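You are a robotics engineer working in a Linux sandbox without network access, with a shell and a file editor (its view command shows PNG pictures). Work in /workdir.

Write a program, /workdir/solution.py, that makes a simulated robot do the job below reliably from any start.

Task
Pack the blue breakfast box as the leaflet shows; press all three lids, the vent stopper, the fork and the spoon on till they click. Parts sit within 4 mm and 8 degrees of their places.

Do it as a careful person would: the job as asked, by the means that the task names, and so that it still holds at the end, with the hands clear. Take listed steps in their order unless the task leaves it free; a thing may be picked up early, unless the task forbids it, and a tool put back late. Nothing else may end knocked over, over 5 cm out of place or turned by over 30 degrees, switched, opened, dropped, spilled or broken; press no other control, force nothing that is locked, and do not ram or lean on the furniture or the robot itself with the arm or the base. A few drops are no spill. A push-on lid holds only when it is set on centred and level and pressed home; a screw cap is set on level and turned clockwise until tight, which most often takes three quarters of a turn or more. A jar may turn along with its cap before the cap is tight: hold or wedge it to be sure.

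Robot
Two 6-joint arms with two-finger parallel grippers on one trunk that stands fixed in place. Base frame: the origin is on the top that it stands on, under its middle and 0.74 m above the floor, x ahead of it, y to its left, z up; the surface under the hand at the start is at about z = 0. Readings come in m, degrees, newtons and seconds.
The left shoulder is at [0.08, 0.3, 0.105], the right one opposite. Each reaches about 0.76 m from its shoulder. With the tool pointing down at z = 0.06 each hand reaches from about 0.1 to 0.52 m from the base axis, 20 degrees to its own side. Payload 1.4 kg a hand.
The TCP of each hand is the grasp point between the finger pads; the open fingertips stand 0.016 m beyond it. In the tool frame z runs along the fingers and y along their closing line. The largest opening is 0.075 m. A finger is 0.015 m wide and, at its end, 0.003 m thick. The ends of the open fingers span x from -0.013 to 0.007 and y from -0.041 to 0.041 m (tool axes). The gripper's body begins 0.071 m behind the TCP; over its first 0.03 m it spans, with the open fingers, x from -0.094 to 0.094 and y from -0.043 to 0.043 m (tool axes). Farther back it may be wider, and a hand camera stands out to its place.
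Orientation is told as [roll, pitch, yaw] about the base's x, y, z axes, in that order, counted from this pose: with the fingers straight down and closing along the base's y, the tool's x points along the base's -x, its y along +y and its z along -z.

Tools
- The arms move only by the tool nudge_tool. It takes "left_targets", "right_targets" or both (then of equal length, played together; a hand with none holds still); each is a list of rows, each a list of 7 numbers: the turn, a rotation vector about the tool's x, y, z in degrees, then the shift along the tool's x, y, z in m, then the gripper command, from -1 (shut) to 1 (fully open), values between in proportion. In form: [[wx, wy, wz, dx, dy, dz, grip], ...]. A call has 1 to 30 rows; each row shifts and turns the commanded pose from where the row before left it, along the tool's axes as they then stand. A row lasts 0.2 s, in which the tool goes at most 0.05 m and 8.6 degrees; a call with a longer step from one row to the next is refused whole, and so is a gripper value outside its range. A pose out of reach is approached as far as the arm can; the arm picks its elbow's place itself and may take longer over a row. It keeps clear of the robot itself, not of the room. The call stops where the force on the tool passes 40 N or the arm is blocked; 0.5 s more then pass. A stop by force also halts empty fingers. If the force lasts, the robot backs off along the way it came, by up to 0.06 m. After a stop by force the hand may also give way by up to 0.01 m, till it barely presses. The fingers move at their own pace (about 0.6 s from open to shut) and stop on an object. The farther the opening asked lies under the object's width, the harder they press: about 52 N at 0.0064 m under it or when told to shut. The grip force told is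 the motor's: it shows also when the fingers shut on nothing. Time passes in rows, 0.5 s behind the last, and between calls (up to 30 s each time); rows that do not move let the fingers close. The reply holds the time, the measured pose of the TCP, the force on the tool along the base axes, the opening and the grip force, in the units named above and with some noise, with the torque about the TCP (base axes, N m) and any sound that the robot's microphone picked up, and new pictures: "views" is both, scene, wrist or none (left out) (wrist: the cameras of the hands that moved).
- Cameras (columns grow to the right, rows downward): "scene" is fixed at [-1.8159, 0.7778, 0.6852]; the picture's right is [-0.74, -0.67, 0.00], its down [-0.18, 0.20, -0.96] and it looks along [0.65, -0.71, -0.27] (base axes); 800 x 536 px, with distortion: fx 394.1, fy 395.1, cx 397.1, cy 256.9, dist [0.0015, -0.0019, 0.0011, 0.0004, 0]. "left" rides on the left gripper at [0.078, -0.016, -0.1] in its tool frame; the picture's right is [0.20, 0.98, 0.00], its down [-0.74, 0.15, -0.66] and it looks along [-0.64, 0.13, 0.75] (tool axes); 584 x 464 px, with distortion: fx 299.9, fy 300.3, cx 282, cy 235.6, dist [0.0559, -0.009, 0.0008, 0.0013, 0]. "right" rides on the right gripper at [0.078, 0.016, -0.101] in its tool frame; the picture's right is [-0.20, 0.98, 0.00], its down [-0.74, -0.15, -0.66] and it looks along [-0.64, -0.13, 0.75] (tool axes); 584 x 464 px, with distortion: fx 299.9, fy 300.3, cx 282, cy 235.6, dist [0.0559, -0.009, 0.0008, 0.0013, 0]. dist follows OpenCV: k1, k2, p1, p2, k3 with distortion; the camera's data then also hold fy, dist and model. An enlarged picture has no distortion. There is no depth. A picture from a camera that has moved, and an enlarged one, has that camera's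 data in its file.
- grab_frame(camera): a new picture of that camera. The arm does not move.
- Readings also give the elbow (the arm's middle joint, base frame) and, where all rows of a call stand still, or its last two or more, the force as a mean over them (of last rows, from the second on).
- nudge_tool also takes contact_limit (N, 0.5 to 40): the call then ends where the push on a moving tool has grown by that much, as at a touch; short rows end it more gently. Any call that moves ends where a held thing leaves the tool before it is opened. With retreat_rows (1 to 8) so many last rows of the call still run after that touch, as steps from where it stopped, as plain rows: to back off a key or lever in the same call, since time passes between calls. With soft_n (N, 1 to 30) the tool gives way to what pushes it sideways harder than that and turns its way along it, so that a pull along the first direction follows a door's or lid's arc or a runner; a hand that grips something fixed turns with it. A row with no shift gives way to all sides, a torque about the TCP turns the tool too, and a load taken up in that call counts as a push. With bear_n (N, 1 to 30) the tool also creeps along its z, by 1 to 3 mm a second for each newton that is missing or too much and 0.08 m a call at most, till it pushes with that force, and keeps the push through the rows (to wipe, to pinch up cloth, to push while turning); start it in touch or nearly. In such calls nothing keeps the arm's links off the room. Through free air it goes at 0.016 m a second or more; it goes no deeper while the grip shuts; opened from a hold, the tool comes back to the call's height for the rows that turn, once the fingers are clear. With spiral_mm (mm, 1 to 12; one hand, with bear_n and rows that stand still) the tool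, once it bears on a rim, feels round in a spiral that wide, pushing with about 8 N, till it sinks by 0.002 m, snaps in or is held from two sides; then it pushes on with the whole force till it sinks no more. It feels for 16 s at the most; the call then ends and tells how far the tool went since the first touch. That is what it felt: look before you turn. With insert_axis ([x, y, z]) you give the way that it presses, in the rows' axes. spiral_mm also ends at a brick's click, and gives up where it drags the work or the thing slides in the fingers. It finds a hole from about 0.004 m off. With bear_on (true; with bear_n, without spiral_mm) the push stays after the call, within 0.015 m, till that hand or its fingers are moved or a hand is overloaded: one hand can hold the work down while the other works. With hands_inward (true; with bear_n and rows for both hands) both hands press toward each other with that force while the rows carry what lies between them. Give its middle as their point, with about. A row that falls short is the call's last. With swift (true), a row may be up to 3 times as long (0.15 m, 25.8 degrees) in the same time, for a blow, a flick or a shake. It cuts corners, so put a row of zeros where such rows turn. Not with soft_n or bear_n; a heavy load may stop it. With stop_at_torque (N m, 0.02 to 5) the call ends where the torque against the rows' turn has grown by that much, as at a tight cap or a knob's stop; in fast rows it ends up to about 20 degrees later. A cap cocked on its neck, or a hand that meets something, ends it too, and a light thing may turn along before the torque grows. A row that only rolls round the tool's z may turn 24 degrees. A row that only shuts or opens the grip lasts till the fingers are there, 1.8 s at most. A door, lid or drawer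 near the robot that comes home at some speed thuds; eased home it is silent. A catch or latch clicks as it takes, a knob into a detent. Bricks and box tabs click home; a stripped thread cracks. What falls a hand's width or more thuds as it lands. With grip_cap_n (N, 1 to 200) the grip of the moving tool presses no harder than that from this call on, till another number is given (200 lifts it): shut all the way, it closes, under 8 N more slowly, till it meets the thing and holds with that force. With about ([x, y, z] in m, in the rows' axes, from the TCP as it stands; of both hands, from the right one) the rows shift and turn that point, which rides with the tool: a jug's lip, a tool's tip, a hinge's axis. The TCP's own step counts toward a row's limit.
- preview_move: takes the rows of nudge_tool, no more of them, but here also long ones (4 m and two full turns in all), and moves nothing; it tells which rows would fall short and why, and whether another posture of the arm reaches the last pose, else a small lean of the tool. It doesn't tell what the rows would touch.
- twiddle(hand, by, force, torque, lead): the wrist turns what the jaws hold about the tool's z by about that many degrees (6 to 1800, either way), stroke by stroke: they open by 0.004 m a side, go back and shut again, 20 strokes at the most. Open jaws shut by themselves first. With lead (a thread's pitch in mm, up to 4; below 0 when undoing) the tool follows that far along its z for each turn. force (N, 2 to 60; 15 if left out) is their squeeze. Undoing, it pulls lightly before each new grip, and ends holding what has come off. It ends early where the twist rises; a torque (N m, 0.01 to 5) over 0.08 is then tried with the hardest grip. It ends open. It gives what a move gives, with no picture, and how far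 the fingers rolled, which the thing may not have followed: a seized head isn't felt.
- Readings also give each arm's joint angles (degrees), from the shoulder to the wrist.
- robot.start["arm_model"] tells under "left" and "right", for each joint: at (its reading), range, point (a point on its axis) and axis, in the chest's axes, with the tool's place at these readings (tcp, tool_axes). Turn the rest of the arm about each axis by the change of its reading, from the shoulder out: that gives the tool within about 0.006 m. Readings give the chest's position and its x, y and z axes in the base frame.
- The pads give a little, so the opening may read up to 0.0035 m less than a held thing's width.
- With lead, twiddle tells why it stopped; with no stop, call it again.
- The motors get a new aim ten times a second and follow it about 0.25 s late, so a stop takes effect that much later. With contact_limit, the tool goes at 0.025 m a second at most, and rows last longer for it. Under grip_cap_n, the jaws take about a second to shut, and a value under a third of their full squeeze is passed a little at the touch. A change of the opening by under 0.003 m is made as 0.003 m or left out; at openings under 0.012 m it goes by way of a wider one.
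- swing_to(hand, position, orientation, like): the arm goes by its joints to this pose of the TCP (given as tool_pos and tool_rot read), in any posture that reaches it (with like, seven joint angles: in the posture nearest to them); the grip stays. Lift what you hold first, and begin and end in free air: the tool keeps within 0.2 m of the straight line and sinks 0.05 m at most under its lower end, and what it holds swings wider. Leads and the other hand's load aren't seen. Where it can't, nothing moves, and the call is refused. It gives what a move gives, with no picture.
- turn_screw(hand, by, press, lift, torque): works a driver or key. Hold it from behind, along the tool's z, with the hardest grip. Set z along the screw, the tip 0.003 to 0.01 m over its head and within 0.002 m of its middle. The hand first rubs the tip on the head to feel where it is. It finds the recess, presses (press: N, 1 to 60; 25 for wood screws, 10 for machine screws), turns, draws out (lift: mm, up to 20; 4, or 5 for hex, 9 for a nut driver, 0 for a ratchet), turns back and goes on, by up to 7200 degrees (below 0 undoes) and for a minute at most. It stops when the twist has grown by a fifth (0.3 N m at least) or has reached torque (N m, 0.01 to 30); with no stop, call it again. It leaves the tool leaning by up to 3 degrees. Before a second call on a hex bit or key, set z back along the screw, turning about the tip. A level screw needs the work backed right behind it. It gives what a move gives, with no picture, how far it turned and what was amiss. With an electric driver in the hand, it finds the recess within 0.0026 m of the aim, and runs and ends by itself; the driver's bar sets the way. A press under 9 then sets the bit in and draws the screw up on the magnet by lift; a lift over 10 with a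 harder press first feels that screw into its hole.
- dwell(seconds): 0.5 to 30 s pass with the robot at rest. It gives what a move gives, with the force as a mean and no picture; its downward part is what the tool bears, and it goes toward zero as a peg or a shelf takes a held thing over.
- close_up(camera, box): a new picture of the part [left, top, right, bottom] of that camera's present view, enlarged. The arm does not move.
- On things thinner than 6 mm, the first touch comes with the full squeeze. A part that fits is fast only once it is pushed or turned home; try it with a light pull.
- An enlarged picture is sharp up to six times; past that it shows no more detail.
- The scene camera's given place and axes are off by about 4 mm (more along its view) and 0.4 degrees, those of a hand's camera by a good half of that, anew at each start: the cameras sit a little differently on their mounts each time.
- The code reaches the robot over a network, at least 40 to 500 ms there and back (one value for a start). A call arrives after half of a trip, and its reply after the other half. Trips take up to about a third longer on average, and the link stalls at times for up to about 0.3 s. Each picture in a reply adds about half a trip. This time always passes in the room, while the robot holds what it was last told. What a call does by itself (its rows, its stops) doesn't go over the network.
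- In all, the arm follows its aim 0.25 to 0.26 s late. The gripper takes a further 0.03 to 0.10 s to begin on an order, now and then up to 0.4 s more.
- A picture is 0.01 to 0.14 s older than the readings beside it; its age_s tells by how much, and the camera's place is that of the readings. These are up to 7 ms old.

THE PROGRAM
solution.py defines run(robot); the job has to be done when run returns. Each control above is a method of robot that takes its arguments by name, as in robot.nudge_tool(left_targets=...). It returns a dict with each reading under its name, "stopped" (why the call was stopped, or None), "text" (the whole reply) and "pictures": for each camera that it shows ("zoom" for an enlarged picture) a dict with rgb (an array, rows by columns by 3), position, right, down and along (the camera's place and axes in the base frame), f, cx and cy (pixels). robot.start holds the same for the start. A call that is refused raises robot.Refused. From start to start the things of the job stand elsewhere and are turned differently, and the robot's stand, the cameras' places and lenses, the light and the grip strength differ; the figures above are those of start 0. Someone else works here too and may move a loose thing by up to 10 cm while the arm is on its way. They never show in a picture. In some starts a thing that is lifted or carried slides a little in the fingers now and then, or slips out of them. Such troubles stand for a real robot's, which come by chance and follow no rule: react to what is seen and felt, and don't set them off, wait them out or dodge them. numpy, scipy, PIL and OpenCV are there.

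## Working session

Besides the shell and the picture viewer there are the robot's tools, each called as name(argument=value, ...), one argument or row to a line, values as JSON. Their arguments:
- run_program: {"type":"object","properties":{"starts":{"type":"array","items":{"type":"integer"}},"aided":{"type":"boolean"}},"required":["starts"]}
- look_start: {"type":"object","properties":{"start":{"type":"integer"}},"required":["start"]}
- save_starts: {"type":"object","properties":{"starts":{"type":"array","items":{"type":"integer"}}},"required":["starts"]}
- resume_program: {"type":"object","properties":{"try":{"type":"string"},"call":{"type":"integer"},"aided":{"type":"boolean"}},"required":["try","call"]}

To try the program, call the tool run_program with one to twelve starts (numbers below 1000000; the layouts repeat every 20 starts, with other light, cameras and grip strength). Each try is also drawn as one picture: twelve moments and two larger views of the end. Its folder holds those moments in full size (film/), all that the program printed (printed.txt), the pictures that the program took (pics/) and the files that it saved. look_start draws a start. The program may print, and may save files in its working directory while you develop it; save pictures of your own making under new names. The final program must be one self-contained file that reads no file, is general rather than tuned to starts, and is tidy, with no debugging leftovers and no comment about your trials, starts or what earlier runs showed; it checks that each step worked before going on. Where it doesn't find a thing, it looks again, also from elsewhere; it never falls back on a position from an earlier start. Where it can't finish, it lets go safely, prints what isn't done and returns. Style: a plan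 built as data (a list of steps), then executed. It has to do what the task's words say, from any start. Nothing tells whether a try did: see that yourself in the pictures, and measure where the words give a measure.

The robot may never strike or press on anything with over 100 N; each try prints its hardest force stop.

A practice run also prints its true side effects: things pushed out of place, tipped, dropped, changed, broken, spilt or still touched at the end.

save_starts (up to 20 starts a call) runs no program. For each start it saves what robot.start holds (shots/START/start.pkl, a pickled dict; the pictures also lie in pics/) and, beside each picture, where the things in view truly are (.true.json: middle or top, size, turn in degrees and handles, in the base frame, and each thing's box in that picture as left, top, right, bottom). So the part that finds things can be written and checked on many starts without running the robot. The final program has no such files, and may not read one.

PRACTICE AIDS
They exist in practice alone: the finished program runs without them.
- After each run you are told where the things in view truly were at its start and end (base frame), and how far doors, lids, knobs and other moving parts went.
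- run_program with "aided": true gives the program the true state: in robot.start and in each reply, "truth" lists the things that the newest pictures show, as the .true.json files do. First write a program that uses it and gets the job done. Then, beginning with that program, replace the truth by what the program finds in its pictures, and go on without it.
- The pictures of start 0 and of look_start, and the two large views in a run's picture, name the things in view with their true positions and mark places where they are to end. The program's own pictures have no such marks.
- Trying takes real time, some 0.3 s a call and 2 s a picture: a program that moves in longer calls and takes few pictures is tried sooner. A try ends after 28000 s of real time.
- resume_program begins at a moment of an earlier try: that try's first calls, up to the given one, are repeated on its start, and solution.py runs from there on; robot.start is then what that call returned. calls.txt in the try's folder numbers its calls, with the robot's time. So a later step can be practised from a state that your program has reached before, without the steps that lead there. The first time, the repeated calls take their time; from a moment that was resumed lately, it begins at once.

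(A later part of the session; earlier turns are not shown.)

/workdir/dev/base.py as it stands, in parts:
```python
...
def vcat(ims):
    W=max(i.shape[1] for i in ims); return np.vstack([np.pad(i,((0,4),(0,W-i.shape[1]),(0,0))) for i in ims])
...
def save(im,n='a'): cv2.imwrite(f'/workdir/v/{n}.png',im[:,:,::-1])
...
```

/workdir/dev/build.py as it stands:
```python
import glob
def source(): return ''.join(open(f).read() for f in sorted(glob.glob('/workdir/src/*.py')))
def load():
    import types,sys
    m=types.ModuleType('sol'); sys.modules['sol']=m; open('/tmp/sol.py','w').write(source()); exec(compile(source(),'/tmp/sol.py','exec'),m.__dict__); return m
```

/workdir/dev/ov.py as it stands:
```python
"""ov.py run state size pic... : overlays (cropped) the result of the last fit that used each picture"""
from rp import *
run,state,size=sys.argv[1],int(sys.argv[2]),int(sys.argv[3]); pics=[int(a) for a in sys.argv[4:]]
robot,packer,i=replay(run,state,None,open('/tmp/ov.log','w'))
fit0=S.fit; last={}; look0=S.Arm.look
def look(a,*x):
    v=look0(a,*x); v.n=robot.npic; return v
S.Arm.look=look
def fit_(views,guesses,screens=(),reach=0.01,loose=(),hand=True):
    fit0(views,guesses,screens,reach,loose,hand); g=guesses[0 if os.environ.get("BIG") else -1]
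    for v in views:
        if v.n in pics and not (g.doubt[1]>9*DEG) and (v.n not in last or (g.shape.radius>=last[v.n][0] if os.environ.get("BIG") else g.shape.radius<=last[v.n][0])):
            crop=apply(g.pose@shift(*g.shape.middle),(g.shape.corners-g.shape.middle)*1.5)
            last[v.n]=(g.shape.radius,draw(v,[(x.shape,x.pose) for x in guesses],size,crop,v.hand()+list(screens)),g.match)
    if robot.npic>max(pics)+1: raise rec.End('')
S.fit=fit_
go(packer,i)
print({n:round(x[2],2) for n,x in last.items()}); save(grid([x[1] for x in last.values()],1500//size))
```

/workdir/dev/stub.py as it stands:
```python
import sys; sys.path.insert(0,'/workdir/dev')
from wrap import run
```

resume_program(
  try="028_start38",
  call=241,
)

```text
start 38: the program ran to its end; ended at 606 s after 97 calls; force stops 0; side effects: none; picture: runs/033_start38/film.png
truly, at the start (base frame, m): blue breakfast box middle [0.337, -0.066, 0.028], turned -114.0 degrees; long divider middle [0.404, 0.128, 0.033], turned -90.0 degrees; short divider middle [0.259, 0.13, 0.033], turned 0.0 degrees; green dip pot middle [0.136, 0.159, 0.018], turned 177.0 degrees; red dip pot middle [0.234, 0.295, 0.028], turned -90.0 degrees; toasted sandwich middle [0.468, 0.38, 0.026], turned 16.0 degrees; toasted sandwich middle [0.419, 0.218, 0.026], turned 0.0 degrees; green pot lid middle [0.314, 0.21, 0.015], turned -90.0 degrees; red pot lid middle [0.255, 0.363, 0.015], turned -40.0 degrees; box lid middle [0.404, -0.325, 0.026], turned -90.0 degrees; orange fork middle [0.234, -0.309, 0.023], turned -90.0 degrees; orange spoon middle [0.294, -0.308, 0.023], turned -90.0 degrees; black packing board middle [0.344, -0.355, 0.009], turned -90.0 degrees; grey packing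 board middle [0.344, 0.235, 0.013], turned -90.0 degrees; leaflet middle [0.603, -0.075, 0.133], turned -92.0 degrees; napkin middle [0.326, -0.62, 0.024], its own corners [[0.333, -0.635, 0.001], [0.389, -0.701, 0.005], [0.402, -0.629, 0.031], [0.207, -0.533, 0.003]], 23% lying open
truly, at the end (base frame, m): blue breakfast box middle [0.337, -0.067, 0.028], turned -114.0 degrees; long divider middle [0.328, -0.086, 0.027], turned -114.0 degrees; short divider middle [0.313, -0.119, 0.027], turned -114.0 degrees; toasted sandwich middle [0.466, 0.382, 0.026], turned 16.0 degrees; toasted sandwich middle [0.419, 0.218, 0.026], turned 0.0 degrees; green pot lid middle [0.34, -0.133, 0.037], turned -129.0 degrees; red pot lid middle [0.285, -0.108, 0.037], turned -96.0 degrees; box lid middle [0.404, -0.325, 0.026], turned -90.0 degrees; orange vent stopper middle [0.176, -0.429, 0.009], turned 90.0 degrees; orange fork middle [0.234, -0.309, 0.023], turned -90.0 degrees; orange spoon middle [0.294, -0.308, 0.023], turned -90.0 degrees; grey packing board middle [0.344, 0.235, 0.013], turned -90.0 degrees; napkin middle [0.326, -0.62, 0.024], its own corners [[0.333, -0.635, 0.001], [0.389, -0.701, 0.005], [0.402, -0.629, 0.031], [0.207, -0.533, 0.003]], 23% lying open; black packing board middle [0.344, -0.355, 0.009], turned -90.0 degrees
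 38.7/10.7 36.4/4.8 | 37.3/6.8 36.7/4.3 | 37.6/5.5 37.3/3.3 | 38.3/4.9 38.0/2.8 | 37.4/5.3 37.1/3.4 | 38.2/4.8 38.0/2.9
 37.4/4.5 37.3/3.6 | 39.8/1.9 36.5/3.9 | 38.5/2.6 38.5/2.0 | 38.7/2.4 38.7/2.1 | 38.9/12.7 36.2/4.6 | 39.8/1.9 36.5/4.3
 39.2/2.4 36.2/4.9 | 38.2/3.9 38.0/2.7 | 38.9/2.4 35.8/4.9 | 38.9/12.5 36.4/4.7 | 39.8/1.9 36.5/4.1 | 37.1/4.8 36.9/3.8
 38.9/2.6 38.9/2.4 | 38.9/8.6 37.6/3.0 | 38.7/2.3 38.7/1.8 | 37.4/6.0 36.9/3.9 | 36.9/6.4 36.4/4.3 | 37.3/4.5 37.1/3.8
 47.0/0.1
```

resume_program(
  try="028_start21",
  call=337,
)

```text
start 21: the program ran to its end; ended at 944 s after 271 calls; force stops 0; side effects: lunch sandwich1 broken; picture: runs/034_start21/film.png
truly, at the start (base frame, m): blue breakfast box middle [0.326, 0.015, 0.028], turned -97.0 degrees; long divider middle [0.404, 0.228, 0.033], turned -90.0 degrees; short divider middle [0.259, 0.23, 0.033], turned 0.0 degrees; green dip pot middle [0.24, 0.146, 0.021], turned -1.0 degrees; toasted sandwich middle [0.159, 0.455, 0.016], turned -91.0 degrees; toasted sandwich middle [0.519, 0.322, 0.021], turned -109.0 degrees; green pot lid middle [0.314, 0.31, 0.015], turned -90.0 degrees; red pot lid middle [0.144, 0.194, 0.005], turned 165.0 degrees; box lid middle [0.404, -0.225, 0.026], turned -90.0 degrees; orange vent stopper middle [0.204, -0.087, 0.009], turned 105.0 degrees; orange fork middle [0.234, -0.209, 0.023], turned -90.0 degrees; orange spoon middle [0.294, -0.208, 0.023], turned -90.0 degrees; grey packing board middle [0.344, 0.335, 0.013], turned -90.0 degrees; black packing board middle [0.344, -0.255, 0.009], turned -90.0 degrees; napkin middle [0.326, -0.52, 0.024], its own corners [[0.333, -0.535, 0.001], [0.389, -0.601, 0.005], [0.402, -0.529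, 0.031], [0.207, -0.433, 0.003]], 23% lying open; leaflet middle [0.596, 0.04, 0.133], turned -90.0 degrees
truly, at the end (base frame, m): blue breakfast box middle [0.326, 0.014, 0.028], turned -97.0 degrees; long divider middle [0.323, -0.009, 0.027], turned -97.0 degrees; short divider middle [0.319, -0.044, 0.027], turned -97.0 degrees; toasted sandwich middle [0.353, 0.047, 0.02], turned 82.0 degrees; toasted sandwich middle [0.302, 0.053, 0.02], turned 83.0 degrees; green pot lid middle [0.35, -0.048, 0.037], turned -97.0 degrees; red pot lid middle [0.288, -0.04, 0.037], turned 155.0 degrees; box lid middle [0.404, -0.225, 0.026], turned -90.0 degrees; orange vent stopper middle [0.204, -0.087, 0.009], turned 105.0 degrees; orange fork middle [0.234, -0.209, 0.023], turned -90.0 degrees; orange spoon middle [0.294, -0.208, 0.023], turned -90.0 degrees; leaflet middle [0.596, 0.04, 0.133], turned -90.0 degrees; napkin middle [0.324, -0.521, 0.017], its own corners [[0.334, -0.538, 0.001], [0.392, -0.599, 0.003], [0.383, -0.533, 0.053], [0.207, -0.438, 0.003]], 23% lying open; grey packing board middle [0.344, 0.335, 0.013], turned -90.0 degrees; black packing board middle [0.344, -0.255, 0.009], turned -90.0 degrees
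 39.6/1.7 37.2/3.5 | 40.1/0.9 36.8/3.4 | 41.0/0.1 38.2/0.5 | 41.4/0.1 38.4/0.1 | 41.4/0.1 38.4/0.0 | 41.4/0.1 38.4/0.1
 41.5/0.1 38.5/0.2 | 41.5/0.0 38.5/0.1 | 41.5/0.0 38.5/0.0 | 40.8/0.0 37.9/0.9 | 41.4/0.0 38.4/0.1 | 41.4/0.1 38.4/0.1
 41.4/0.1 38.4/0.1 | 41.5/0.1 38.5/0.0 | 41.5/0.1 38.5/0.1 | 41.5/0.1 38.5/0.2 | 41.0/0.0 38.2/0.3 | 41.4/0.1 38.4/0.4
 47.4/0.1
```

```bash
cd /workdir; cat > dev/exp1.py <<'EOF'
import sys
def trial(robot,protos,n,hand='left'):
    def grip(w,**k): return robot.nudge_tool(**{hand+'_targets':[[0,0,0,0,0,0,w/37.5-1]]},**k)
    for name,steps in protos:
        out=[]; bad=0
        for i in range(n):
            grip(47+i%4*2.7,grip_cap_n=200); robot.dwell(seconds=1)
            for w,cap in steps: r=grip(w,grip_cap_n=cap)
            r=robot.dwell(seconds=0.7); w,g=r[hand+'_width']*1000,r[hand+'_gripper_force']; out.append((w,g))
            bad=bad+1 if w+g/0.75<39.8 else 0
            if bad>1: break
        print(name,len(out),'w %.1f-%.1f'%(min(o[0] for o in out),max(o[0] for o in out)),'g %.1f-%.1f'%(min(o[1] for o in out),max(o[1] for o in out)),'last',*['%.1f/%.1f'%o for o in out[-4:]])
        if bad>1: break
    grip(47,grip_cap_n=200)
EOF
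cat > solution.py <<'EOF'
import sys; sys.path.insert(0,'/workdir/dev')
from exp1 import trial
def run(robot):
    trial(robot,[('d39.5',[(39.5,200)]),('d38',[(38,200)]),('c1',[(0,1)]),('two',[(41,200),(38,200)]),('c37',[(37,3.5)])],40)
EOF
```

```text
(no output)
```

resume_program(
  try="028_start21",
  call=309,
)

```text
start 21: the program ran to its end; ended at 830 s after 169 calls; force stops 0; side effects: lunch sandwich1 broken; picture: runs/035_start21/film.png
truly, at the start (base frame, m): blue breakfast box middle [0.326, 0.015, 0.028], turned -97.0 degrees; long divider middle [0.404, 0.228, 0.033], turned -90.0 degrees; short divider middle [0.259, 0.23, 0.033], turned 0.0 degrees; green dip pot middle [0.24, 0.146, 0.021], turned -1.0 degrees; toasted sandwich middle [0.159, 0.455, 0.016], turned -91.0 degrees; toasted sandwich middle [0.519, 0.322, 0.021], turned -109.0 degrees; green pot lid middle [0.314, 0.31, 0.015], turned -90.0 degrees; red pot lid middle [0.144, 0.194, 0.005], turned 165.0 degrees; box lid middle [0.404, -0.225, 0.026], turned -90.0 degrees; orange vent stopper middle [0.204, -0.087, 0.009], turned 105.0 degrees; orange fork middle [0.234, -0.209, 0.023], turned -90.0 degrees; orange spoon middle [0.294, -0.208, 0.023], turned -90.0 degrees; grey packing board middle [0.344, 0.335, 0.013], turned -90.0 degrees; black packing board middle [0.344, -0.255, 0.009], turned -90.0 degrees; napkin middle [0.326, -0.52, 0.024], its own corners [[0.333, -0.535, 0.001], [0.389, -0.601, 0.005], [0.402, -0.529, 0.031], [0.207, -0.433, 0.003]], 23% lying open; leaflet middle [0.596, 0.04, 0.133], turned -90.0 degrees
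truly, at the end (base frame, m): blue breakfast box middle [0.326, 0.014, 0.028], turned -97.0 degrees; long divider middle [0.323, -0.009, 0.027], turned -97.0 degrees; short divider middle [0.319, -0.044, 0.027], turned -96.0 degrees; toasted sandwich middle [0.159, 0.455, 0.016], turned -90.0 degrees; toasted sandwich middle [0.302, 0.053, 0.02], turned 83.0 degrees; green pot lid middle [0.35, -0.048, 0.037], turned -97.0 degrees; red pot lid middle [0.288, -0.04, 0.037], turned 155.0 degrees; box lid middle [0.404, -0.225, 0.026], turned -90.0 degrees; orange vent stopper middle [0.204, -0.087, 0.009], turned 105.0 degrees; orange fork middle [0.234, -0.209, 0.023], turned -90.0 degrees; orange spoon middle [0.294, -0.208, 0.023], turned -90.0 degrees; grey packing board middle [0.344, 0.335, 0.013], turned -90.0 degrees; napkin middle [0.324, -0.521, 0.017], its own corners [[0.334, -0.538, 0.001], [0.392, -0.599, 0.003], [0.383, -0.533, 0.053], [0.207, -0.438, 0.003]], 23% lying open; black packing board middle [0.344, -0.255, 0.009], turned -90.0 degrees
d39.5 40 w 38.2-40.0 g 0.0-2.3 last 39.8/0.1 39.8/0.1 39.8/0.1 39.8/0.1
d38 2 w 38.0-38.2 g 0.1-0.8 last 38.2/0.8 38.0/0.1
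```

```bash
cd /workdir; cat > solution.py <<'EOF'
def run(robot):
    out=[]
    def grip(w,**k): return robot.nudge_tool(left_targets=[[0,0,0,0,0,0,w/37.5-1]],**k)
    f=lambda r:'%.1f/%.1f%s'%(r['left_width']*1000,r['left_gripper_force'],'!'*bool(r.get('stopped')))
    for i in range(40):
        a=grip(47+i%4*2.7,grip_cap_n=200); b=robot.dwell(seconds=1); c=grip(39.5,grip_cap_n=200); d=robot.dwell(seconds=0.7)
        out.append('%.1f %.1fs %s %s%s'%(b['left_width']*1000,c['t']-b['t'],f(c),f(d),' | ' if i%4<3 else '\n'))
    print(''.join(out))
EOF
```

```text
(no output)
```

resume_program(
  try="028_start21",
  call=309,
)

```text
start 21: the program ran to its end; ended at 818 s after 160 calls; force stops 0; side effects: lunch sandwich1 broken; lunch sandwich1 is still touched; picture: runs/036_start21/film.png
truly, at the start (base frame, m): blue breakfast box middle [0.326, 0.015, 0.028], turned -97.0 degrees; long divider middle [0.404, 0.228, 0.033], turned -90.0 degrees; short divider middle [0.259, 0.23, 0.033], turned 0.0 degrees; green dip pot middle [0.24, 0.146, 0.021], turned -1.0 degrees; toasted sandwich middle [0.159, 0.455, 0.016], turned -91.0 degrees; toasted sandwich middle [0.519, 0.322, 0.021], turned -109.0 degrees; green pot lid middle [0.314, 0.31, 0.015], turned -90.0 degrees; red pot lid middle [0.144, 0.194, 0.005], turned 165.0 degrees; box lid middle [0.404, -0.225, 0.026], turned -90.0 degrees; orange vent stopper middle [0.204, -0.087, 0.009], turned 105.0 degrees; orange fork middle [0.234, -0.209, 0.023], turned -90.0 degrees; orange spoon middle [0.294, -0.208, 0.023], turned -90.0 degrees; grey packing board middle [0.344, 0.335, 0.013], turned -90.0 degrees; black packing board middle [0.344, -0.255, 0.009], turned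 -90.0 degrees; napkin middle [0.326, -0.52, 0.024], its own corners [[0.333, -0.535, 0.001], [0.389, -0.601, 0.005], [0.402, -0.529, 0.031], [0.207, -0.433, 0.003]], 23% lying open; leaflet middle [0.596, 0.04, 0.133], turned -90.0 degrees
truly, at the end (base frame, m): blue breakfast box middle [0.326, 0.014, 0.028], turned -97.0 degrees; long divider middle [0.323, -0.009, 0.027], turned -97.0 degrees; short divider middle [0.319, -0.044, 0.027], turned -96.0 degrees; toasted sandwich middle [0.159, 0.455, 0.016], turned -91.0 degrees; toasted sandwich middle [0.302, 0.053, 0.02], turned 83.0 degrees; green pot lid middle [0.35, -0.048, 0.037], turned -97.0 degrees; red pot lid middle [0.288, -0.04, 0.037], turned 155.0 degrees; box lid middle [0.404, -0.225, 0.026], turned -90.0 degrees; orange vent stopper middle [0.204, -0.087, 0.009], turned 105.0 degrees; orange fork middle [0.234, -0.209, 0.023], turned -90.0 degrees; orange spoon middle [0.294, -0.208, 0.023], turned -90.0 degrees; grey packing board middle [0.344, 0.335, 0.013], turned -90.0 degrees; napkin middle [0.324, -0.521, 0.017], its own corners [[0.334, -0.538, 0.001], [0.392, -0.599, 0.003], [0.383, -0.533, 0.053], [0.207, -0.438, 0.003]], 23% lying open; black packing board middle [0.344, -0.255, 0.009], turned -90.0 degrees
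46.7 1.1s 38.2/2.5! 38.2/2.3 | 50.2 1.5s 39.7/1.4 39.7/2.0 | 52.7 1.6s 31.9/11.0 40.0/0.6 | 55.0 1.0s 39.4/1.7 39.4/0.8
47.3 1.0s 39.5/1.4 39.6/1.2 | 49.4 1.3s 39.7/1.4 39.7/1.2 | 52.6 5.6s 39.8/0.8 39.7/0.2 | 54.8 2.1s 39.8/0.0 39.8/0.3
46.8 1.0s 39.8/0.0 39.8/0.0 | 49.8 1.0s 39.8/0.0 39.8/0.1 | 52.8 1.1s 39.8/0.1 39.8/0.1 | 54.8 1.1s 39.8/0.1 39.8/0.0
46.8 1.1s 39.8/0.1 39.8/0.1 | 49.8 1.0s 39.8/0.0 39.8/0.0 | 52.8 1.1s 39.8/0.0 39.8/0.1 | 54.8 1.0s 39.8/0.1 39.8/0.0
46.8 1.0s 39.8/0.1 39.8/0.0 | 49.8 1.1s 39.8/0.1 39.8/0.0 | 52.8 0.9s 39.8/0.0 39.8/0.2 | 54.8 0.8s 39.8/0.1 39.8/0.1
46.8 1.0s 39.8/0.1 39.8/0.0 | 49.8 1.0s 39.8/0.1 39.8/0.0 | 52.8 1.1s 39.8/0.2 39.8/0.1 | 54.8 1.0s 39.8/0.0 39.8/0.0
46.8 1.1s 39.8/0.0 39.8/0.0 | 49.8 1.0s 39.8/0.2 39.8/0.1 | 52.8 1.1s 39.8/0.1 39.8/0.0 | 54.8 1.1s 39.8/0.0 39.8/0.0
46.8 1.1s 39.8/0.1 39.8/0.0 | 49.8 1.1s 39.8/0.1 39.8/0.0 | 52.8 0.8s 39.8/0.1 39.8/0.0 | 54.8 1.0s 39.8/0.0 39.8/0.0
46.8 1.0s 39.8/0.1 39.8/0.1 | 49.8 1.0s 39.8/0.0 39.8/0.1 | 52.8 1.1s 39.8/0.0 39.8/0.1 | 54.8 1.0s 39.8/0.0 39.8/0.0
46.8 1.0s 39.8/0.1 39.8/0.1 | 49.9 1.1s 39.8/0.6 39.8/0.1 | 52.9 1.1s 39.8/0.0 39.8/0.1 | 55.0 1.0s 39.8/0.1 39.8/0.1
```

```bash
cd /workdir; cat > dev/exp1.py <<'EOF'
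def trial(robot,protos,n,hand='left'):
    def grip(w,**k): return robot.nudge_tool(**{hand+'_targets':[[0,0,0,0,0,0,w/37.5-1]]},**k)
    f=lambda r:'%.1f/%.1f%s'%(r[hand+'_width']*1000,r[hand+'_gripper_force'],'!'*bool(r.get('stopped')))
    for steps in protos:
        out=[]; bad=0
        for i in range(n):
            grip(47+i%4*2.7); b=robot.dwell(seconds=1)
            for w,cap in steps: r=grip(w,grip_cap_n=cap)
            d=robot.dwell(seconds=1); w,g=d[hand+'_width']*1000,d[hand+'_gripper_force']
            out.append(f(d) if abs(d[hand+'_width']-r[hand+'_width'])<4e-4 else f(r)+'>'+f(d))
            bad=bad+1 if w+g/0.75<39.6 else 0
            if bad>2: break
        print(steps,len(out),*out)
        if bad>2: break
    grip(47)
EOF
cat > solution.py <<'EOF'
import sys; sys.path.insert(0,'/workdir/dev')
from exp1 import trial
def run(robot):
    trial(robot,[[(0,1)],[(0,2)],[(0,3)]],32)
EOF
```

```text
(no output)
```

resume_program(
  try="028_start21",
  call=309,
)

```text
start 21: the program ran to its end; ended at 1166 s after 385 calls; force stops 0; side effects: none; picture: runs/037_start21/film.png
truly, at the start (base frame, m): blue breakfast box middle [0.326, 0.015, 0.028], turned -97.0 degrees; long divider middle [0.404, 0.228, 0.033], turned -90.0 degrees; short divider middle [0.259, 0.23, 0.033], turned 0.0 degrees; green dip pot middle [0.24, 0.146, 0.021], turned -1.0 degrees; toasted sandwich middle [0.159, 0.455, 0.016], turned -91.0 degrees; toasted sandwich middle [0.519, 0.322, 0.021], turned -109.0 degrees; green pot lid middle [0.314, 0.31, 0.015], turned -90.0 degrees; red pot lid middle [0.144, 0.194, 0.005], turned 165.0 degrees; box lid middle [0.404, -0.225, 0.026], turned -90.0 degrees; orange vent stopper middle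 [0.204, -0.087, 0.009], turned 105.0 degrees; orange fork middle [0.234, -0.209, 0.023], turned -90.0 degrees; orange spoon middle [0.294, -0.208, 0.023], turned -90.0 degrees; grey packing board middle [0.344, 0.335, 0.013], turned -90.0 degrees; black packing board middle [0.344, -0.255, 0.009], turned -90.0 degrees; napkin middle [0.326, -0.52, 0.024], its own corners [[0.333, -0.535, 0.001], [0.389, -0.601, 0.005], [0.402, -0.529, 0.031], [0.207, -0.433, 0.003]], 23% lying open; leaflet middle [0.596, 0.04, 0.133], turned -90.0 degrees
truly, at the end (base frame, m): blue breakfast box middle [0.326, 0.014, 0.028], turned -97.0 degrees; long divider middle [0.323, -0.009, 0.027], turned -97.0 degrees; short divider middle [0.319, -0.044, 0.027], turned -96.0 degrees; toasted sandwich middle [0.159, 0.451, 0.016], turned -91.0 degrees; toasted sandwich middle [0.302, 0.053, 0.02], turned 83.0 degrees; green pot lid middle [0.35, -0.048, 0.037], turned -97.0 degrees; red pot lid middle [0.288, -0.04, 0.037], turned 155.0 degrees; box lid middle [0.404, -0.225, 0.026], turned -90.0 degrees; orange vent stopper middle [0.204, -0.087, 0.009], turned 105.0 degrees; orange fork middle [0.234, -0.209, 0.023], turned -90.0 degrees; orange spoon middle [0.294, -0.208, 0.023], turned -90.0 degrees; grey packing board middle [0.344, 0.335, 0.013], turned -90.0 degrees; napkin middle [0.324, -0.521, 0.017], its own corners [[0.334, -0.538, 0.001], [0.392, -0.599, 0.003], [0.383, -0.533, 0.053], [0.207, -0.438, 0.003]], 23% lying open; black packing board middle [0.344, -0.255, 0.009], turned -90.0 degrees
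[(0, 1)] 32 41.8/0.6 43.2/0.9>39.5/1.7 42.6/0.2 42.0/1.3 43.0/0.3 43.2/0.8 42.4/0.4 42.5/1.1 43.7/1.3 42.8/0.8 43.0/0.6 42.2/1.1 43.3/1.0 42.5/0.8 42.6/0.2 42.8/0.8 39.2/1.3 43.3/0.6 42.5/1.3 42.6/0.8 42.8/0.9 43.0/1.0 42.1/0.2 42.2/0.9 43.4/1.0>38.8/2.6 43.0/0.8 43.1/1.2 42.2/0.9 41.4/0.5 42.6/0.4 42.8/0.8 42.0/1.1
[(0, 2)] 32 38.6/2.1 40.0/1.4 37.8/2.6 38.4/2.5 39.0/1.9 40.4/1.3>37.0/3.6 40.3/0.8 39.8/1.7 38.4/2.0 39.8/1.7 38.8/7.3>37.7/3.2 40.2/1.4 38.3/4.8>37.8/2.9 40.3/1.4>36.6/3.9 40.0/1.3 37.8/2.6 40.2/1.3 37.9/2.7 40.3/1.3 38.2/2.7 38.6/6.0>37.8/2.3 40.2/1.3 39.7/1.4 40.2/1.8 39.6/0.0>36.4/4.0 39.8/1.2 40.3/1.4>36.8/3.8 37.6/2.5 39.1/1.7 39.5/10.9>37.1/3.6 37.9/2.7 37.7/3.1
[(0, 3)] 32 38.8/2.1 38.6/2.3 37.4/7.0>36.8/3.4 35.8/5.0 37.3/6.1>36.7/3.0 38.5/6.5>37.6/3.3 37.2/5.8>36.7/4.1 39.4/1.3>36.1/4.5 38.2/8.3>37.0/3.6 37.8/7.3>37.0/3.5 36.7/5.9>36.2/5.1 37.1/6.6>36.5/4.5 38.5/2.3 39.8/1.1>36.6/3.9 40.1/1.5>36.7/3.8 39.4/2.3>35.2/4.6 37.1/3.6 37.1/3.4 39.6/1.4>36.2/3.9 39.7/1.4>36.4/3.6 38.2/2.5 38.2/2.3 37.1/2.8 38.2/2.5 37.1/2.7 37.1/3.3 39.5/1.0>36.2/4.0 38.3/8.2>37.1/3.1 37.1/3.3 37.1/3.1 39.5/1.9>36.2/4.4 39.7/1.4>36.4/4.3
```

```bash
cd /workdir; cat > solution.py <<'EOF'
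import sys; sys.path.insert(0,'/workdir/dev')
from exp1 import trial
def run(robot):
    if robot.start['t']>500: trial(robot,[[(0,2.5)],[(37,3.5)]],60)
    else: trial(robot,[[(0,2.5)],[(0,2)]],50)
EOF
```

```text
(no output)
```

resume_program(
  try="028_start21",
  call=309,
)

```text
start 21: the program ran to its end; ended at 790 s after 121 calls; force stops 0; side effects: none; picture: runs/038_start21/film.png
truly, at the start (base frame, m): blue breakfast box middle [0.326, 0.015, 0.028], turned -97.0 degrees; long divider middle [0.404, 0.228, 0.033], turned -90.0 degrees; short divider middle [0.259, 0.23, 0.033], turned 0.0 degrees; green dip pot middle [0.24, 0.146, 0.021], turned -1.0 degrees; toasted sandwich middle [0.159, 0.455, 0.016], turned -91.0 degrees; toasted sandwich middle [0.519, 0.322, 0.021], turned -109.0 degrees; green pot lid middle [0.314, 0.31, 0.015], turned -90.0 degrees; red pot lid middle [0.144, 0.194, 0.005], turned 165.0 degrees; box lid middle [0.404, -0.225, 0.026], turned -90.0 degrees; orange vent stopper middle [0.204, -0.087, 0.009], turned 105.0 degrees; orange fork middle [0.234, -0.209, 0.023], turned -90.0 degrees; orange spoon middle [0.294, -0.208, 0.023], turned -90.0 degrees; grey packing board middle [0.344, 0.335, 0.013], turned -90.0 degrees; black packing board middle [0.344, -0.255, 0.009], turned -90.0 degrees; napkin middle [0.326, -0.52, 0.024], its own corners [[0.333, -0.535, 0.001], [0.389, -0.601, 0.005], [0.402, -0.529, 0.031], [0.207, -0.433, 0.003]], 23% lying open; leaflet middle [0.596, 0.04, 0.133], turned -90.0 degrees
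truly, at the end (base frame, m): blue breakfast box middle [0.326, 0.014, 0.028], turned -97.0 degrees; long divider middle [0.323, -0.009, 0.027], turned -97.0 degrees; short divider middle [0.319, -0.044, 0.027], turned -96.0 degrees; toasted sandwich middle [0.159, 0.454, 0.016], turned -91.0 degrees; toasted sandwich middle [0.302, 0.053, 0.02], turned 83.0 degrees; green pot lid middle [0.35, -0.048, 0.037], turned -97.0 degrees; red pot lid middle [0.288, -0.04, 0.037], turned 155.0 degrees; box lid middle [0.404, -0.225, 0.026], turned -90.0 degrees; orange vent stopper middle [0.204, -0.087, 0.009], turned 105.0 degrees; orange fork middle [0.234, -0.209, 0.023], turned -90.0 degrees; orange spoon middle [0.294, -0.208, 0.023], turned -90.0 degrees; grey packing board middle [0.344, 0.335, 0.013], turned -90.0 degrees; napkin middle [0.324, -0.521, 0.017], its own corners [[0.334, -0.538, 0.001], [0.392, -0.599, 0.003], [0.383, -0.533, 0.053], [0.207, -0.438, 0.003]], 23% lying open; black packing board middle [0.344, -0.255, 0.009], turned -90.0 degrees
[(0, 2.5)] 30 39.2/1.5 37.6/5.2>37.2/3.4 39.7/0.9 37.6/2.7 38.4/1.9 37.2/2.1>33.8/6.5 35.9/7.8>35.0/4.5 36.1/2.7 36.6/2.8 36.2/2.9 36.0/3.3 35.9/3.2 36.5/2.8 38.2/1.8 36.0/2.9 35.9/3.2 36.5/3.3 36.2/2.5 36.0/3.0 36.5/2.5 36.2/3.0 36.0/3.3 36.6/2.7 38.2/1.1 36.7/2.8 38.2/1.8 36.2/3.1 36.0/2.6 36.6/2.1 36.2/2.3
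```

resume_program(
  try="028_start38",
  call=241,
)

```text
start 38: the program ran to its end; ended at 1060 s after 401 calls; force stops 0; side effects: none; picture: runs/039_start38/film.png
truly, at the start (base frame, m): blue breakfast box middle [0.337, -0.066, 0.028], turned -114.0 degrees; long divider middle [0.404, 0.128, 0.033], turned -90.0 degrees; short divider middle [0.259, 0.13, 0.033], turned 0.0 degrees; green dip pot middle [0.136, 0.159, 0.018], turned 177.0 degrees; red dip pot middle [0.234, 0.295, 0.028], turned -90.0 degrees; toasted sandwich middle [0.468, 0.38, 0.026], turned 16.0 degrees; toasted sandwich middle [0.419, 0.218, 0.026], turned 0.0 degrees; green pot lid middle [0.314, 0.21, 0.015], turned -90.0 degrees; red pot lid middle [0.255, 0.363, 0.015], turned -40.0 degrees; box lid middle [0.404, -0.325, 0.026], turned -90.0 degrees; orange fork middle [0.234, -0.309, 0.023], turned -90.0 degrees; orange spoon middle [0.294, -0.308, 0.023], turned -90.0 degrees; black packing board middle [0.344, -0.355, 0.009], turned -90.0 degrees; grey packing board middle [0.344, 0.235, 0.013], turned -90.0 degrees; leaflet middle [0.603, -0.075, 0.133], turned -92.0 degrees; napkin middle [0.326, -0.62, 0.024], its own corners [[0.333, -0.635, 0.001], [0.389, -0.701, 0.005], [0.402, -0.629, 0.031], [0.207, -0.533, 0.003]], 23% lying open
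truly, at the end (base frame, m): blue breakfast box middle [0.337, -0.067, 0.028], turned -114.0 degrees; long divider middle [0.328, -0.086, 0.027], turned -114.0 degrees; short divider middle [0.313, -0.119, 0.027], turned -114.0 degrees; toasted sandwich middle [0.465, 0.381, 0.026], turned 16.0 degrees; toasted sandwich middle [0.419, 0.218, 0.026], turned 0.0 degrees; green pot lid middle [0.34, -0.133, 0.037], turned -129.0 degrees; red pot lid middle [0.285, -0.108, 0.037], turned -96.0 degrees; box lid middle [0.404, -0.325, 0.026], turned -90.0 degrees; orange vent stopper middle [0.176, -0.429, 0.009], turned 90.0 degrees; orange fork middle [0.234, -0.309, 0.023], turned -90.0 degrees; orange spoon middle [0.294, -0.308, 0.023], turned -90.0 degrees; grey packing board middle [0.344, 0.235, 0.013], turned -90.0 degrees; napkin middle [0.326, -0.62, 0.024], its own corners [[0.333, -0.635, 0.001], [0.389, -0.701, 0.005], [0.402, -0.629, 0.031], [0.207, -0.533, 0.003]], 23% lying open; black packing board middle [0.344, -0.355, 0.009], turned -90.0 degrees
[(0, 2.5)] 50 39.4/2.0 40.0/1.9>36.7/4.1 40.3/2.0>37.1/3.6 38.2/2.6 39.1/1.8 40.7/2.1>36.9/4.0 40.5/2.3 43.7/1.5>39.8/1.3 38.9/1.9 40.3/1.6>34.9/5.8 39.4/2.3 40.1/2.1>35.5/5.1 36.7/3.1 38.0/9.2>36.7/3.1 36.5/3.3 40.0/0.9>36.2/4.0 37.1/3.0 36.5/3.4 40.1/1.7>36.7/3.6 40.1/0.8>36.7/3.2 36.9/3.2 37.6/2.7 37.1/5.7>36.5/3.6 37.8/4.4>37.3/2.8 38.0/2.1 37.1/2.9 39.6/1.6>36.4/3.8 39.8/1.1>36.4/3.5 37.3/3.0 37.3/2.5 37.1/2.8 39.6/1.8>36.4/3.8 37.1/2.8 37.1/3.4 39.6/1.6>36.4/4.0 39.8/1.7>36.5/3.6 37.3/2.8 37.1/2.6 38.0/6.9>36.4/3.6 38.2/6.7>36.4/4.0 37.3/3.0 37.1/3.0 39.6/1.6>36.4/4.0 39.8/1.3>36.4/3.8 37.3/2.7 37.1/3.3 39.8/1.8 42.1/2.0 40.7/1.8 40.9/2.1
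[(0, 2)] 50 41.4/2.1 42.8/1.9 43.2/2.4 42.7/2.4 43.0/1.7 40.7/2.8 43.0/2.4 40.7/2.8 43.0/2.1 40.7/2.0 43.0/2.2 42.5/2.4 41.0/2.3 40.7/2.4 41.0/2.2 42.7/2.2 43.0/2.2 41.4/2.7 42.8/2.0 42.3/2.8 40.7/2.0 43.0/2.2 40.7/2.1 42.1/2.5 40.7/2.1 43.0/1.9 40.7/2.4 42.1/1.6 40.7/2.6 43.0/2.5 42.5/2.3 42.8/2.0 43.2/1.5 42.7/2.1 43.0/1.9 42.5/1.9 41.8/1.4 43.0/1.8 42.5/1.9 40.9/2.0 43.2/1.9 42.7/2.1 43.0/2.0 40.7/2.7 43.0/2.6 41.6/2.0 41.0/2.3 42.5/2.3 40.9/2.2 43.2/2.0
```

```bash
cd /workdir; cp dev/stub.py solution.py; ./py ov.py 028_start38 233 370 73 74 82 83 84 86 88 91; cp v/a.png v/b.png; ./py ov.py 028_start21 266 370 82 84 86 90 95 96 97 102; ./py - <<'EOF'
from base import *
a,b=[cv2.imread('/workdir/v/%s.png'%n)[:,:,::-1] for n in 'ba']; save(vcat([a,b]))
EOF
```

```text
end there is no room to take the first sandwich
{73: np.float64(0.88), 74: np.float64(0.77), 82: np.float64(0.2), 83: np.float64(0.2), 84: np.float64(0.16), 86: np.float64(0.22), 88: np.float64(0.42), 91: np.float64(0.42)}
end 
{82: np.float64(0.5), 84: np.float64(0.31), 86: np.float64(0.05), 90: np.float64(1.0), 95: np.float64(0.4), 96: np.float64(0.28), 97: np.float64(0.28), 102: np.float64(1.0)}/tmp/sol.py:1418: RuntimeWarning: invalid value encountered in scalar subtract
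  detour = (self.start.least + self.goal.least).min() - self.start.least.min() - self.goal.least.min()
```

View /workdir/v/a.png

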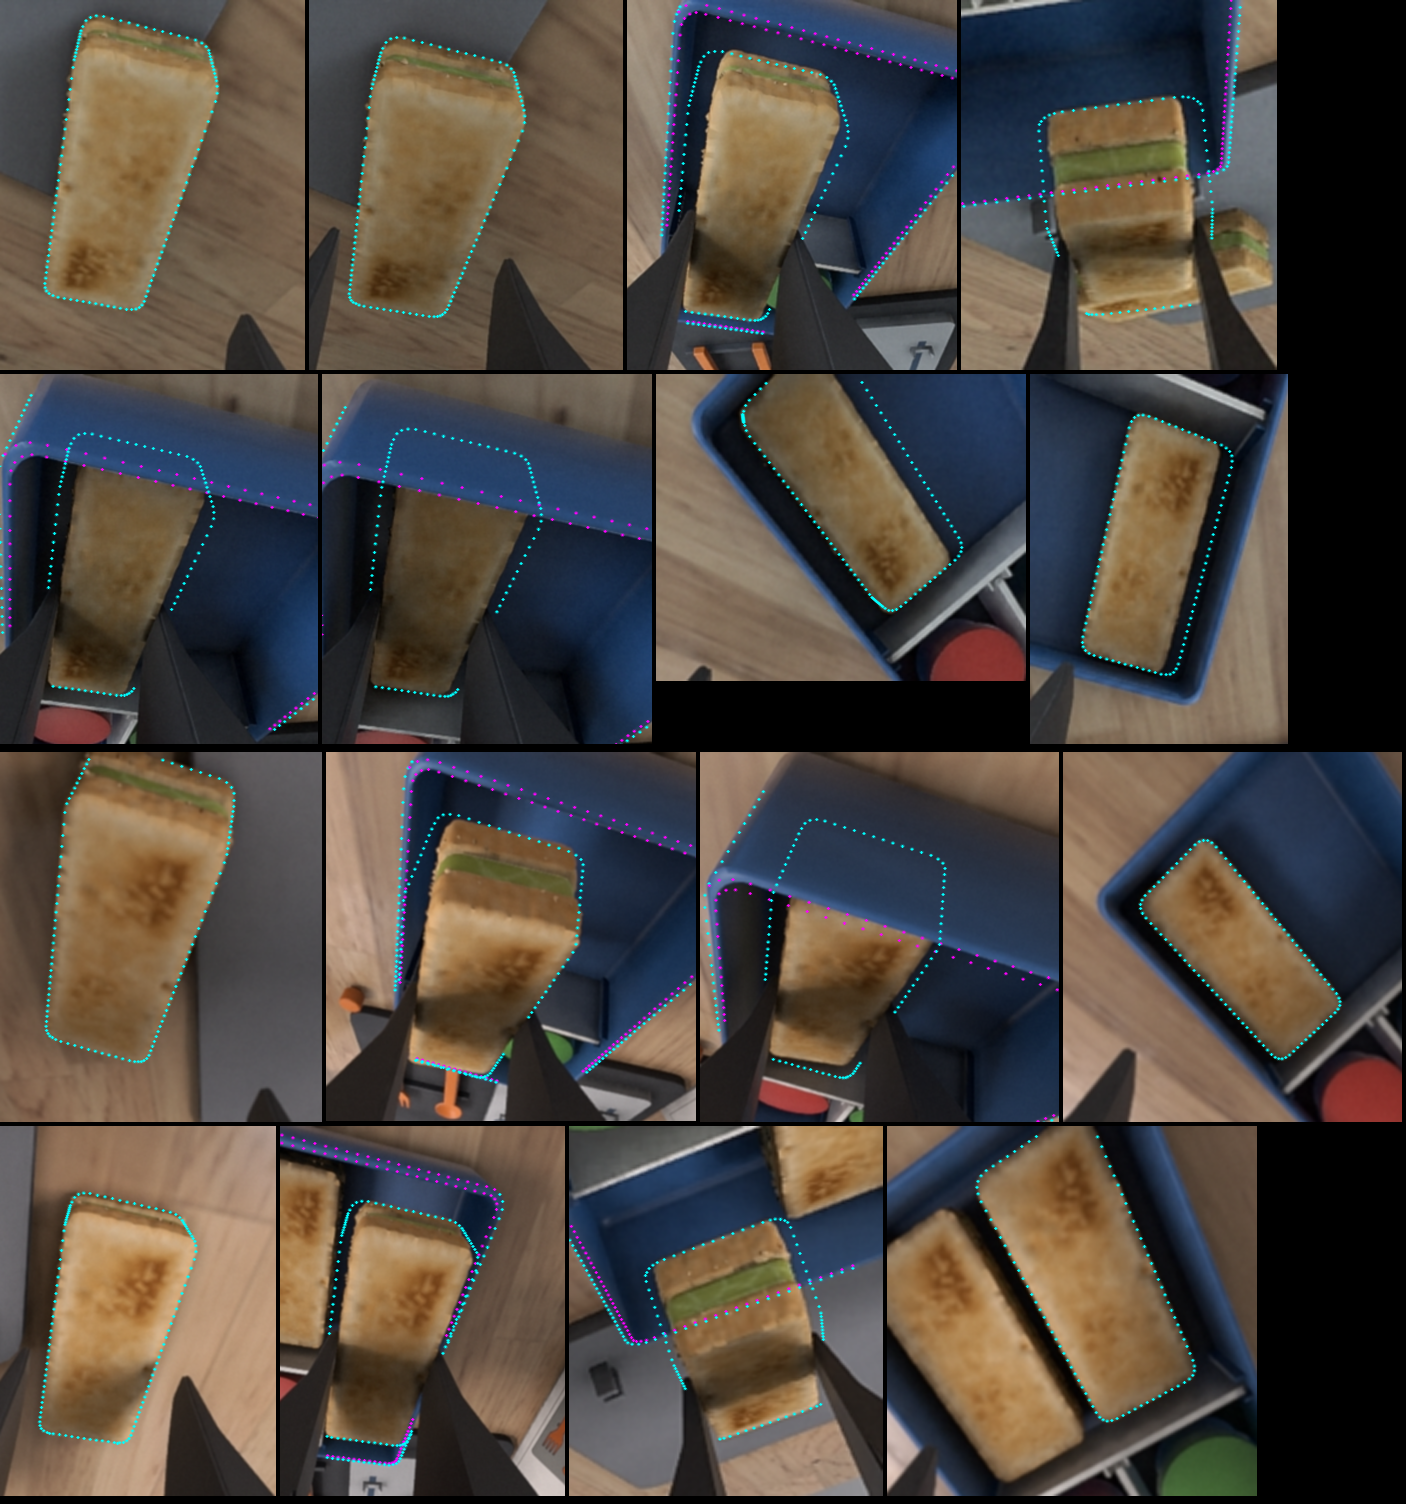

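```bash
cd /workdir; for r in runs/01[6-9]* runs/020* runs/028*; do [ -f $r/log.txt ] && (echo -n "$(basename $r): "; grep -E 'sight (first|second) sandwich' $r/log.txt | sed -E 's/.* m([0-9.]+) s.*/\1/' | tr '\n' ' '; echo); done | grep '\. *[0-9]'; for r in 028_start34 028_start35; do a=$(grep 'STEP first sandwich' runs/$r/log.txt | sed 's/#//; s/\/.*//'); echo == $r; ./lg $r $a 999 125 | grep -E '^#|stop|left the|N' | grep -vE 'watcher|sight box.*m(0.[89]|1)'| head -70; done
```

```text
016_start2: 0.77 0.71 1.00 0.71 0.71 0.98 
016_start4: 0.66 0.62 1.00 0.62 0.52 1.00 
016_start5: 0.80 0.71 1.00 1.00 0.65 0.60 0.87 
018_start10: 0.86 0.82 1.00 0.56 0.46 0.99 
018_start11: 0.53 0.54 1.00 1.00 0.47 0.45 0.61 
018_start12: 0.52 0.47 1.00 0.52 0.41 1.00 1.00 
018_start13: 0.52 0.40 1.00 0.66 0.61 1.00 
018_start6: 0.62 0.63 0.19 0.19 0.19 0.21 0.22 0.21 0.19 0.20 0.24 0.21 0.21 
018_start7: 0.59 0.63 1.00 0.56 0.63 1.00 
018_start8: 0.52 0.50 1.00 0.74 0.50 0.43 1.00 
019_start6: 0.62 0.61 0.60 0.58 0.56 0.58 0.52 0.51 0.05 
020_start14: 0.73 0.71 0.73 0.67 1.00 0.63 0.57 0.60 0.56 0.93 
020_start17: 0.61 0.52 0.99 1.00 0.76 0.81 1.00 
020_start18: 0.61 0.61 1.00 0.61 0.69 0.85 1.00 
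020_start19: 0.54 0.48 1.00 0.57 0.59 1.00 
020_start9: 0.87 0.84 1.00 0.45 0.46 1.00 
028_start21: 0.49 0.45 1.00 0.40 0.40 1.00 
028_start26: 0.63 0.66 1.00 1.00 
028_start34: 0.61 0.64 0.44 0.54 1.00 0.65 0.57 
028_start35: 0.69 0.55 1.00 
028_start36: 0.97 0.96 1.00 1.00 0.96 0.92 0.89 
028_start38: 0.87 0.77 0.65 0.64 0.42 0.41 
== 028_start34
#254/74 sight green pot lid [0 -0.1 0 -0.1 0.1 0.8] m0.95 s301
#254/74 seated [0 -0.1 0 0.5 1.1 0.8] est(56.9 31 37.9 0) true(56.9 30.5 37 0 t0)
#254/74 STEP first sandwich
#254/74 carry first sandwich ('left', 5.5, 'relay', 26, 30)
#256/75 sight first sandwich [-0.3 0.6 -0.2 -1.2 -3.2 -0.4] m0.61 s269
#258/76 sight first sandwich [-0.3 0.7 0 0.6 0.3 -0.3] m0.64 s216
#260/76 down -0.401 [0.1 0.2 0 -0.1 -0.9 0.2]
#269/76 carry first sandwich ('left', 1.4, '', 0, 0)
#271/77 sight first sandwich [0 0 -0.1 0.7 0.1 -0.5] m0.44 s264
#273/78 sight first sandwich [0 0 0.2 -0.2 -0.1 -0.5] m0.54 s258
#275/78 down 0.724 [0.4 0.2 0 0.7 0.4 -0.7]
#284/80 held first sandwich [0.3 -0.6 0.3 0.4 -1.1 1.3] m0.31 s334
#284/80 slid? [-0.3 -7.8 -0.1 2.9 1.1 7.1] m0.54 s326
#284/80 at est(-38.2 -24.5 80.1 0.3) true(-39.5 -25.8 85 0 t1)
#288/82 held first sandwich [0 -1.2 0 -0.4 0.1 0] m0.59 s238
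#288/82 at est(-35.3 -25.5 29.1 -0.4) true(-36.2 -27.1 35 0 t7)
#293/84 held first sandwich [0 -0.5 0 -0.2 0.1 -0.1] m0.57 s186
#293/84 at est(-37.6 -26.8 21.3 -0.2) true(-38.9 -28.7 27 0 t8)
#293/84 down 0.444 0.843 0.872
#299/85 sight first sandwich [0 0 -0.2 -0.9 2.1 0.2] m1.00 s267
#299/85 seated [0 0 -0.2 -1.7 -1.2 0.2] est(-39.2 -28.2 20.7 -0.2) true(-39.1 -27.7 20 0 t0)
#299/85 STEP second sandwich
#299/85 carry second sandwich ('left', 2.1, '', 6, 0)
#301/86 sight second sandwich [1.1 2.3 0.3 1.3 -3.7 1.5] m0.65 s264
#303/87 sight second sandwich [-0.2 -0.3 0.1 -1.4 1.1 0.9] m0.57 s260
#305/87 down 0.139 [-0.3 0 0 -0.1 -0.2 -0.1]
#313/89 held second sandwich [0.4 -3.3 0.2 2.6 -0.6 2.4] m0.43 s341
#313/89 slid? [0.4 -3.3 0.2 2.6 -0.6 2.4] m0.43 s341
#313/89 at est(-37.6 25.6 88.5 -0.5) true(-37.2 25.8 88 0 t9)
#317/91 held second sandwich [0 -0.5 0 -0.3 0 0.1] m0.26 s199
#317/91 at est(-38.4 27.2 28.5 0.1) true(-37.6 27.8 27 0 t5)
#320/91 setback the hand is empty
#320/91 find second sandwich
 .321 r n19 [227 -221.9 197.8] F [0 -1 -0] w74.9 g0 row 4 (left hand): the held thing left the tool; the commanded pose is 
#322/91 setback stopped in row 4 (left hand): the held thing left the tool; the commanded pose is now the measured one
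#322/91 find second sandwich
#330/94 search second sandwich [298.7 30.4 0 ] 0.000273 m0.37 s271
#330/94 found [298.7 30.4 0 ] 0.000273
#336/97 orient second sandwich 0.817 m0.30 s282
#345/101 search second sandwich [293.7 18.6 10 ] 0.00449 m0.27 s907
#345/101 found [293.7 18.6 10 ] 0.00449
#351/104 orient second sandwich 0.000694 m0.31 s326
#374/114 search second sandwich [293.7 7.8 0 ] 0.000768 m0.38 s418
#374/114 found [293.7 7.8 0 ] 0.000768
#381/117 orient second sandwich 0.000237 m0.14 s148
== 028_start35
#238/72 sight green pot lid [0 0 0 -0.7 -0.3 0.4] m0.99 s302
#238/72 seated [0 0 0 -0.6 -0.3 0.4] est(58.3 29.9 37.6 0) true(58.5 29.4 37 0 t0)
#238/72 STEP first sandwich
#238/72 carry first sandwich ('left', 2.5, '', 10, 10)
#240/73 sight first sandwich [0 0 -0.3 1.7 -0.2 0.6] m0.69 s259
#242/74 sight first sandwich [0 0 0.1 0 -0.4 0.2] m0.55 s251
#244/74 down 1.45 [0 -0.3 -0.3 -0.5 1.1 -1.4]
 .246 l n1 grip=3.5 [474.9 352.2 50.1] F [1 0 2] w36.4 g4 row 1 (left hand): the held thing left the tool; the commanded pose
#251/76 held first sandwich [0.3 0.3 0 -1.2 -1.9 1.4] m0.29 s338
#251/76 slid? [-0.8 -14.5 -0.5 3.1 2.6 11.2] m0.51 s328
#251/76 at est(-37.1 -24.5 76.5 0.7) true(-38.4 -28.6 87 0 t0)
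#255/78 held first sandwich [0 -0.1 0 0.1 0 -0.1] m0.45 s217
#255/78 at est(-36 -28 29.8 0) true(-37 -31.5 41 0 t15)
#260/80 held first sandwich [0 -0.7 0 -0.2 0 -0.1] m0.51 s166
#260/80 at est(-37.5 -27 20.6 -0.3) true(-38.1 -30.6 31 -1 t14)
#260/80 down 0.333 0.104 0.131
#265/81 sight first sandwich [-0.1 -0.2 -0.8 -2.1 3.8 0.3] m1.00 s279
#265/81 seated [0.3 0 -0.8 -3.4 -2.6 0.3] est(-40.9 -29.7 20.8 -0.8) true(-41.2 -30 20 -1 t0)
#265/81 carry first sandwich None
```

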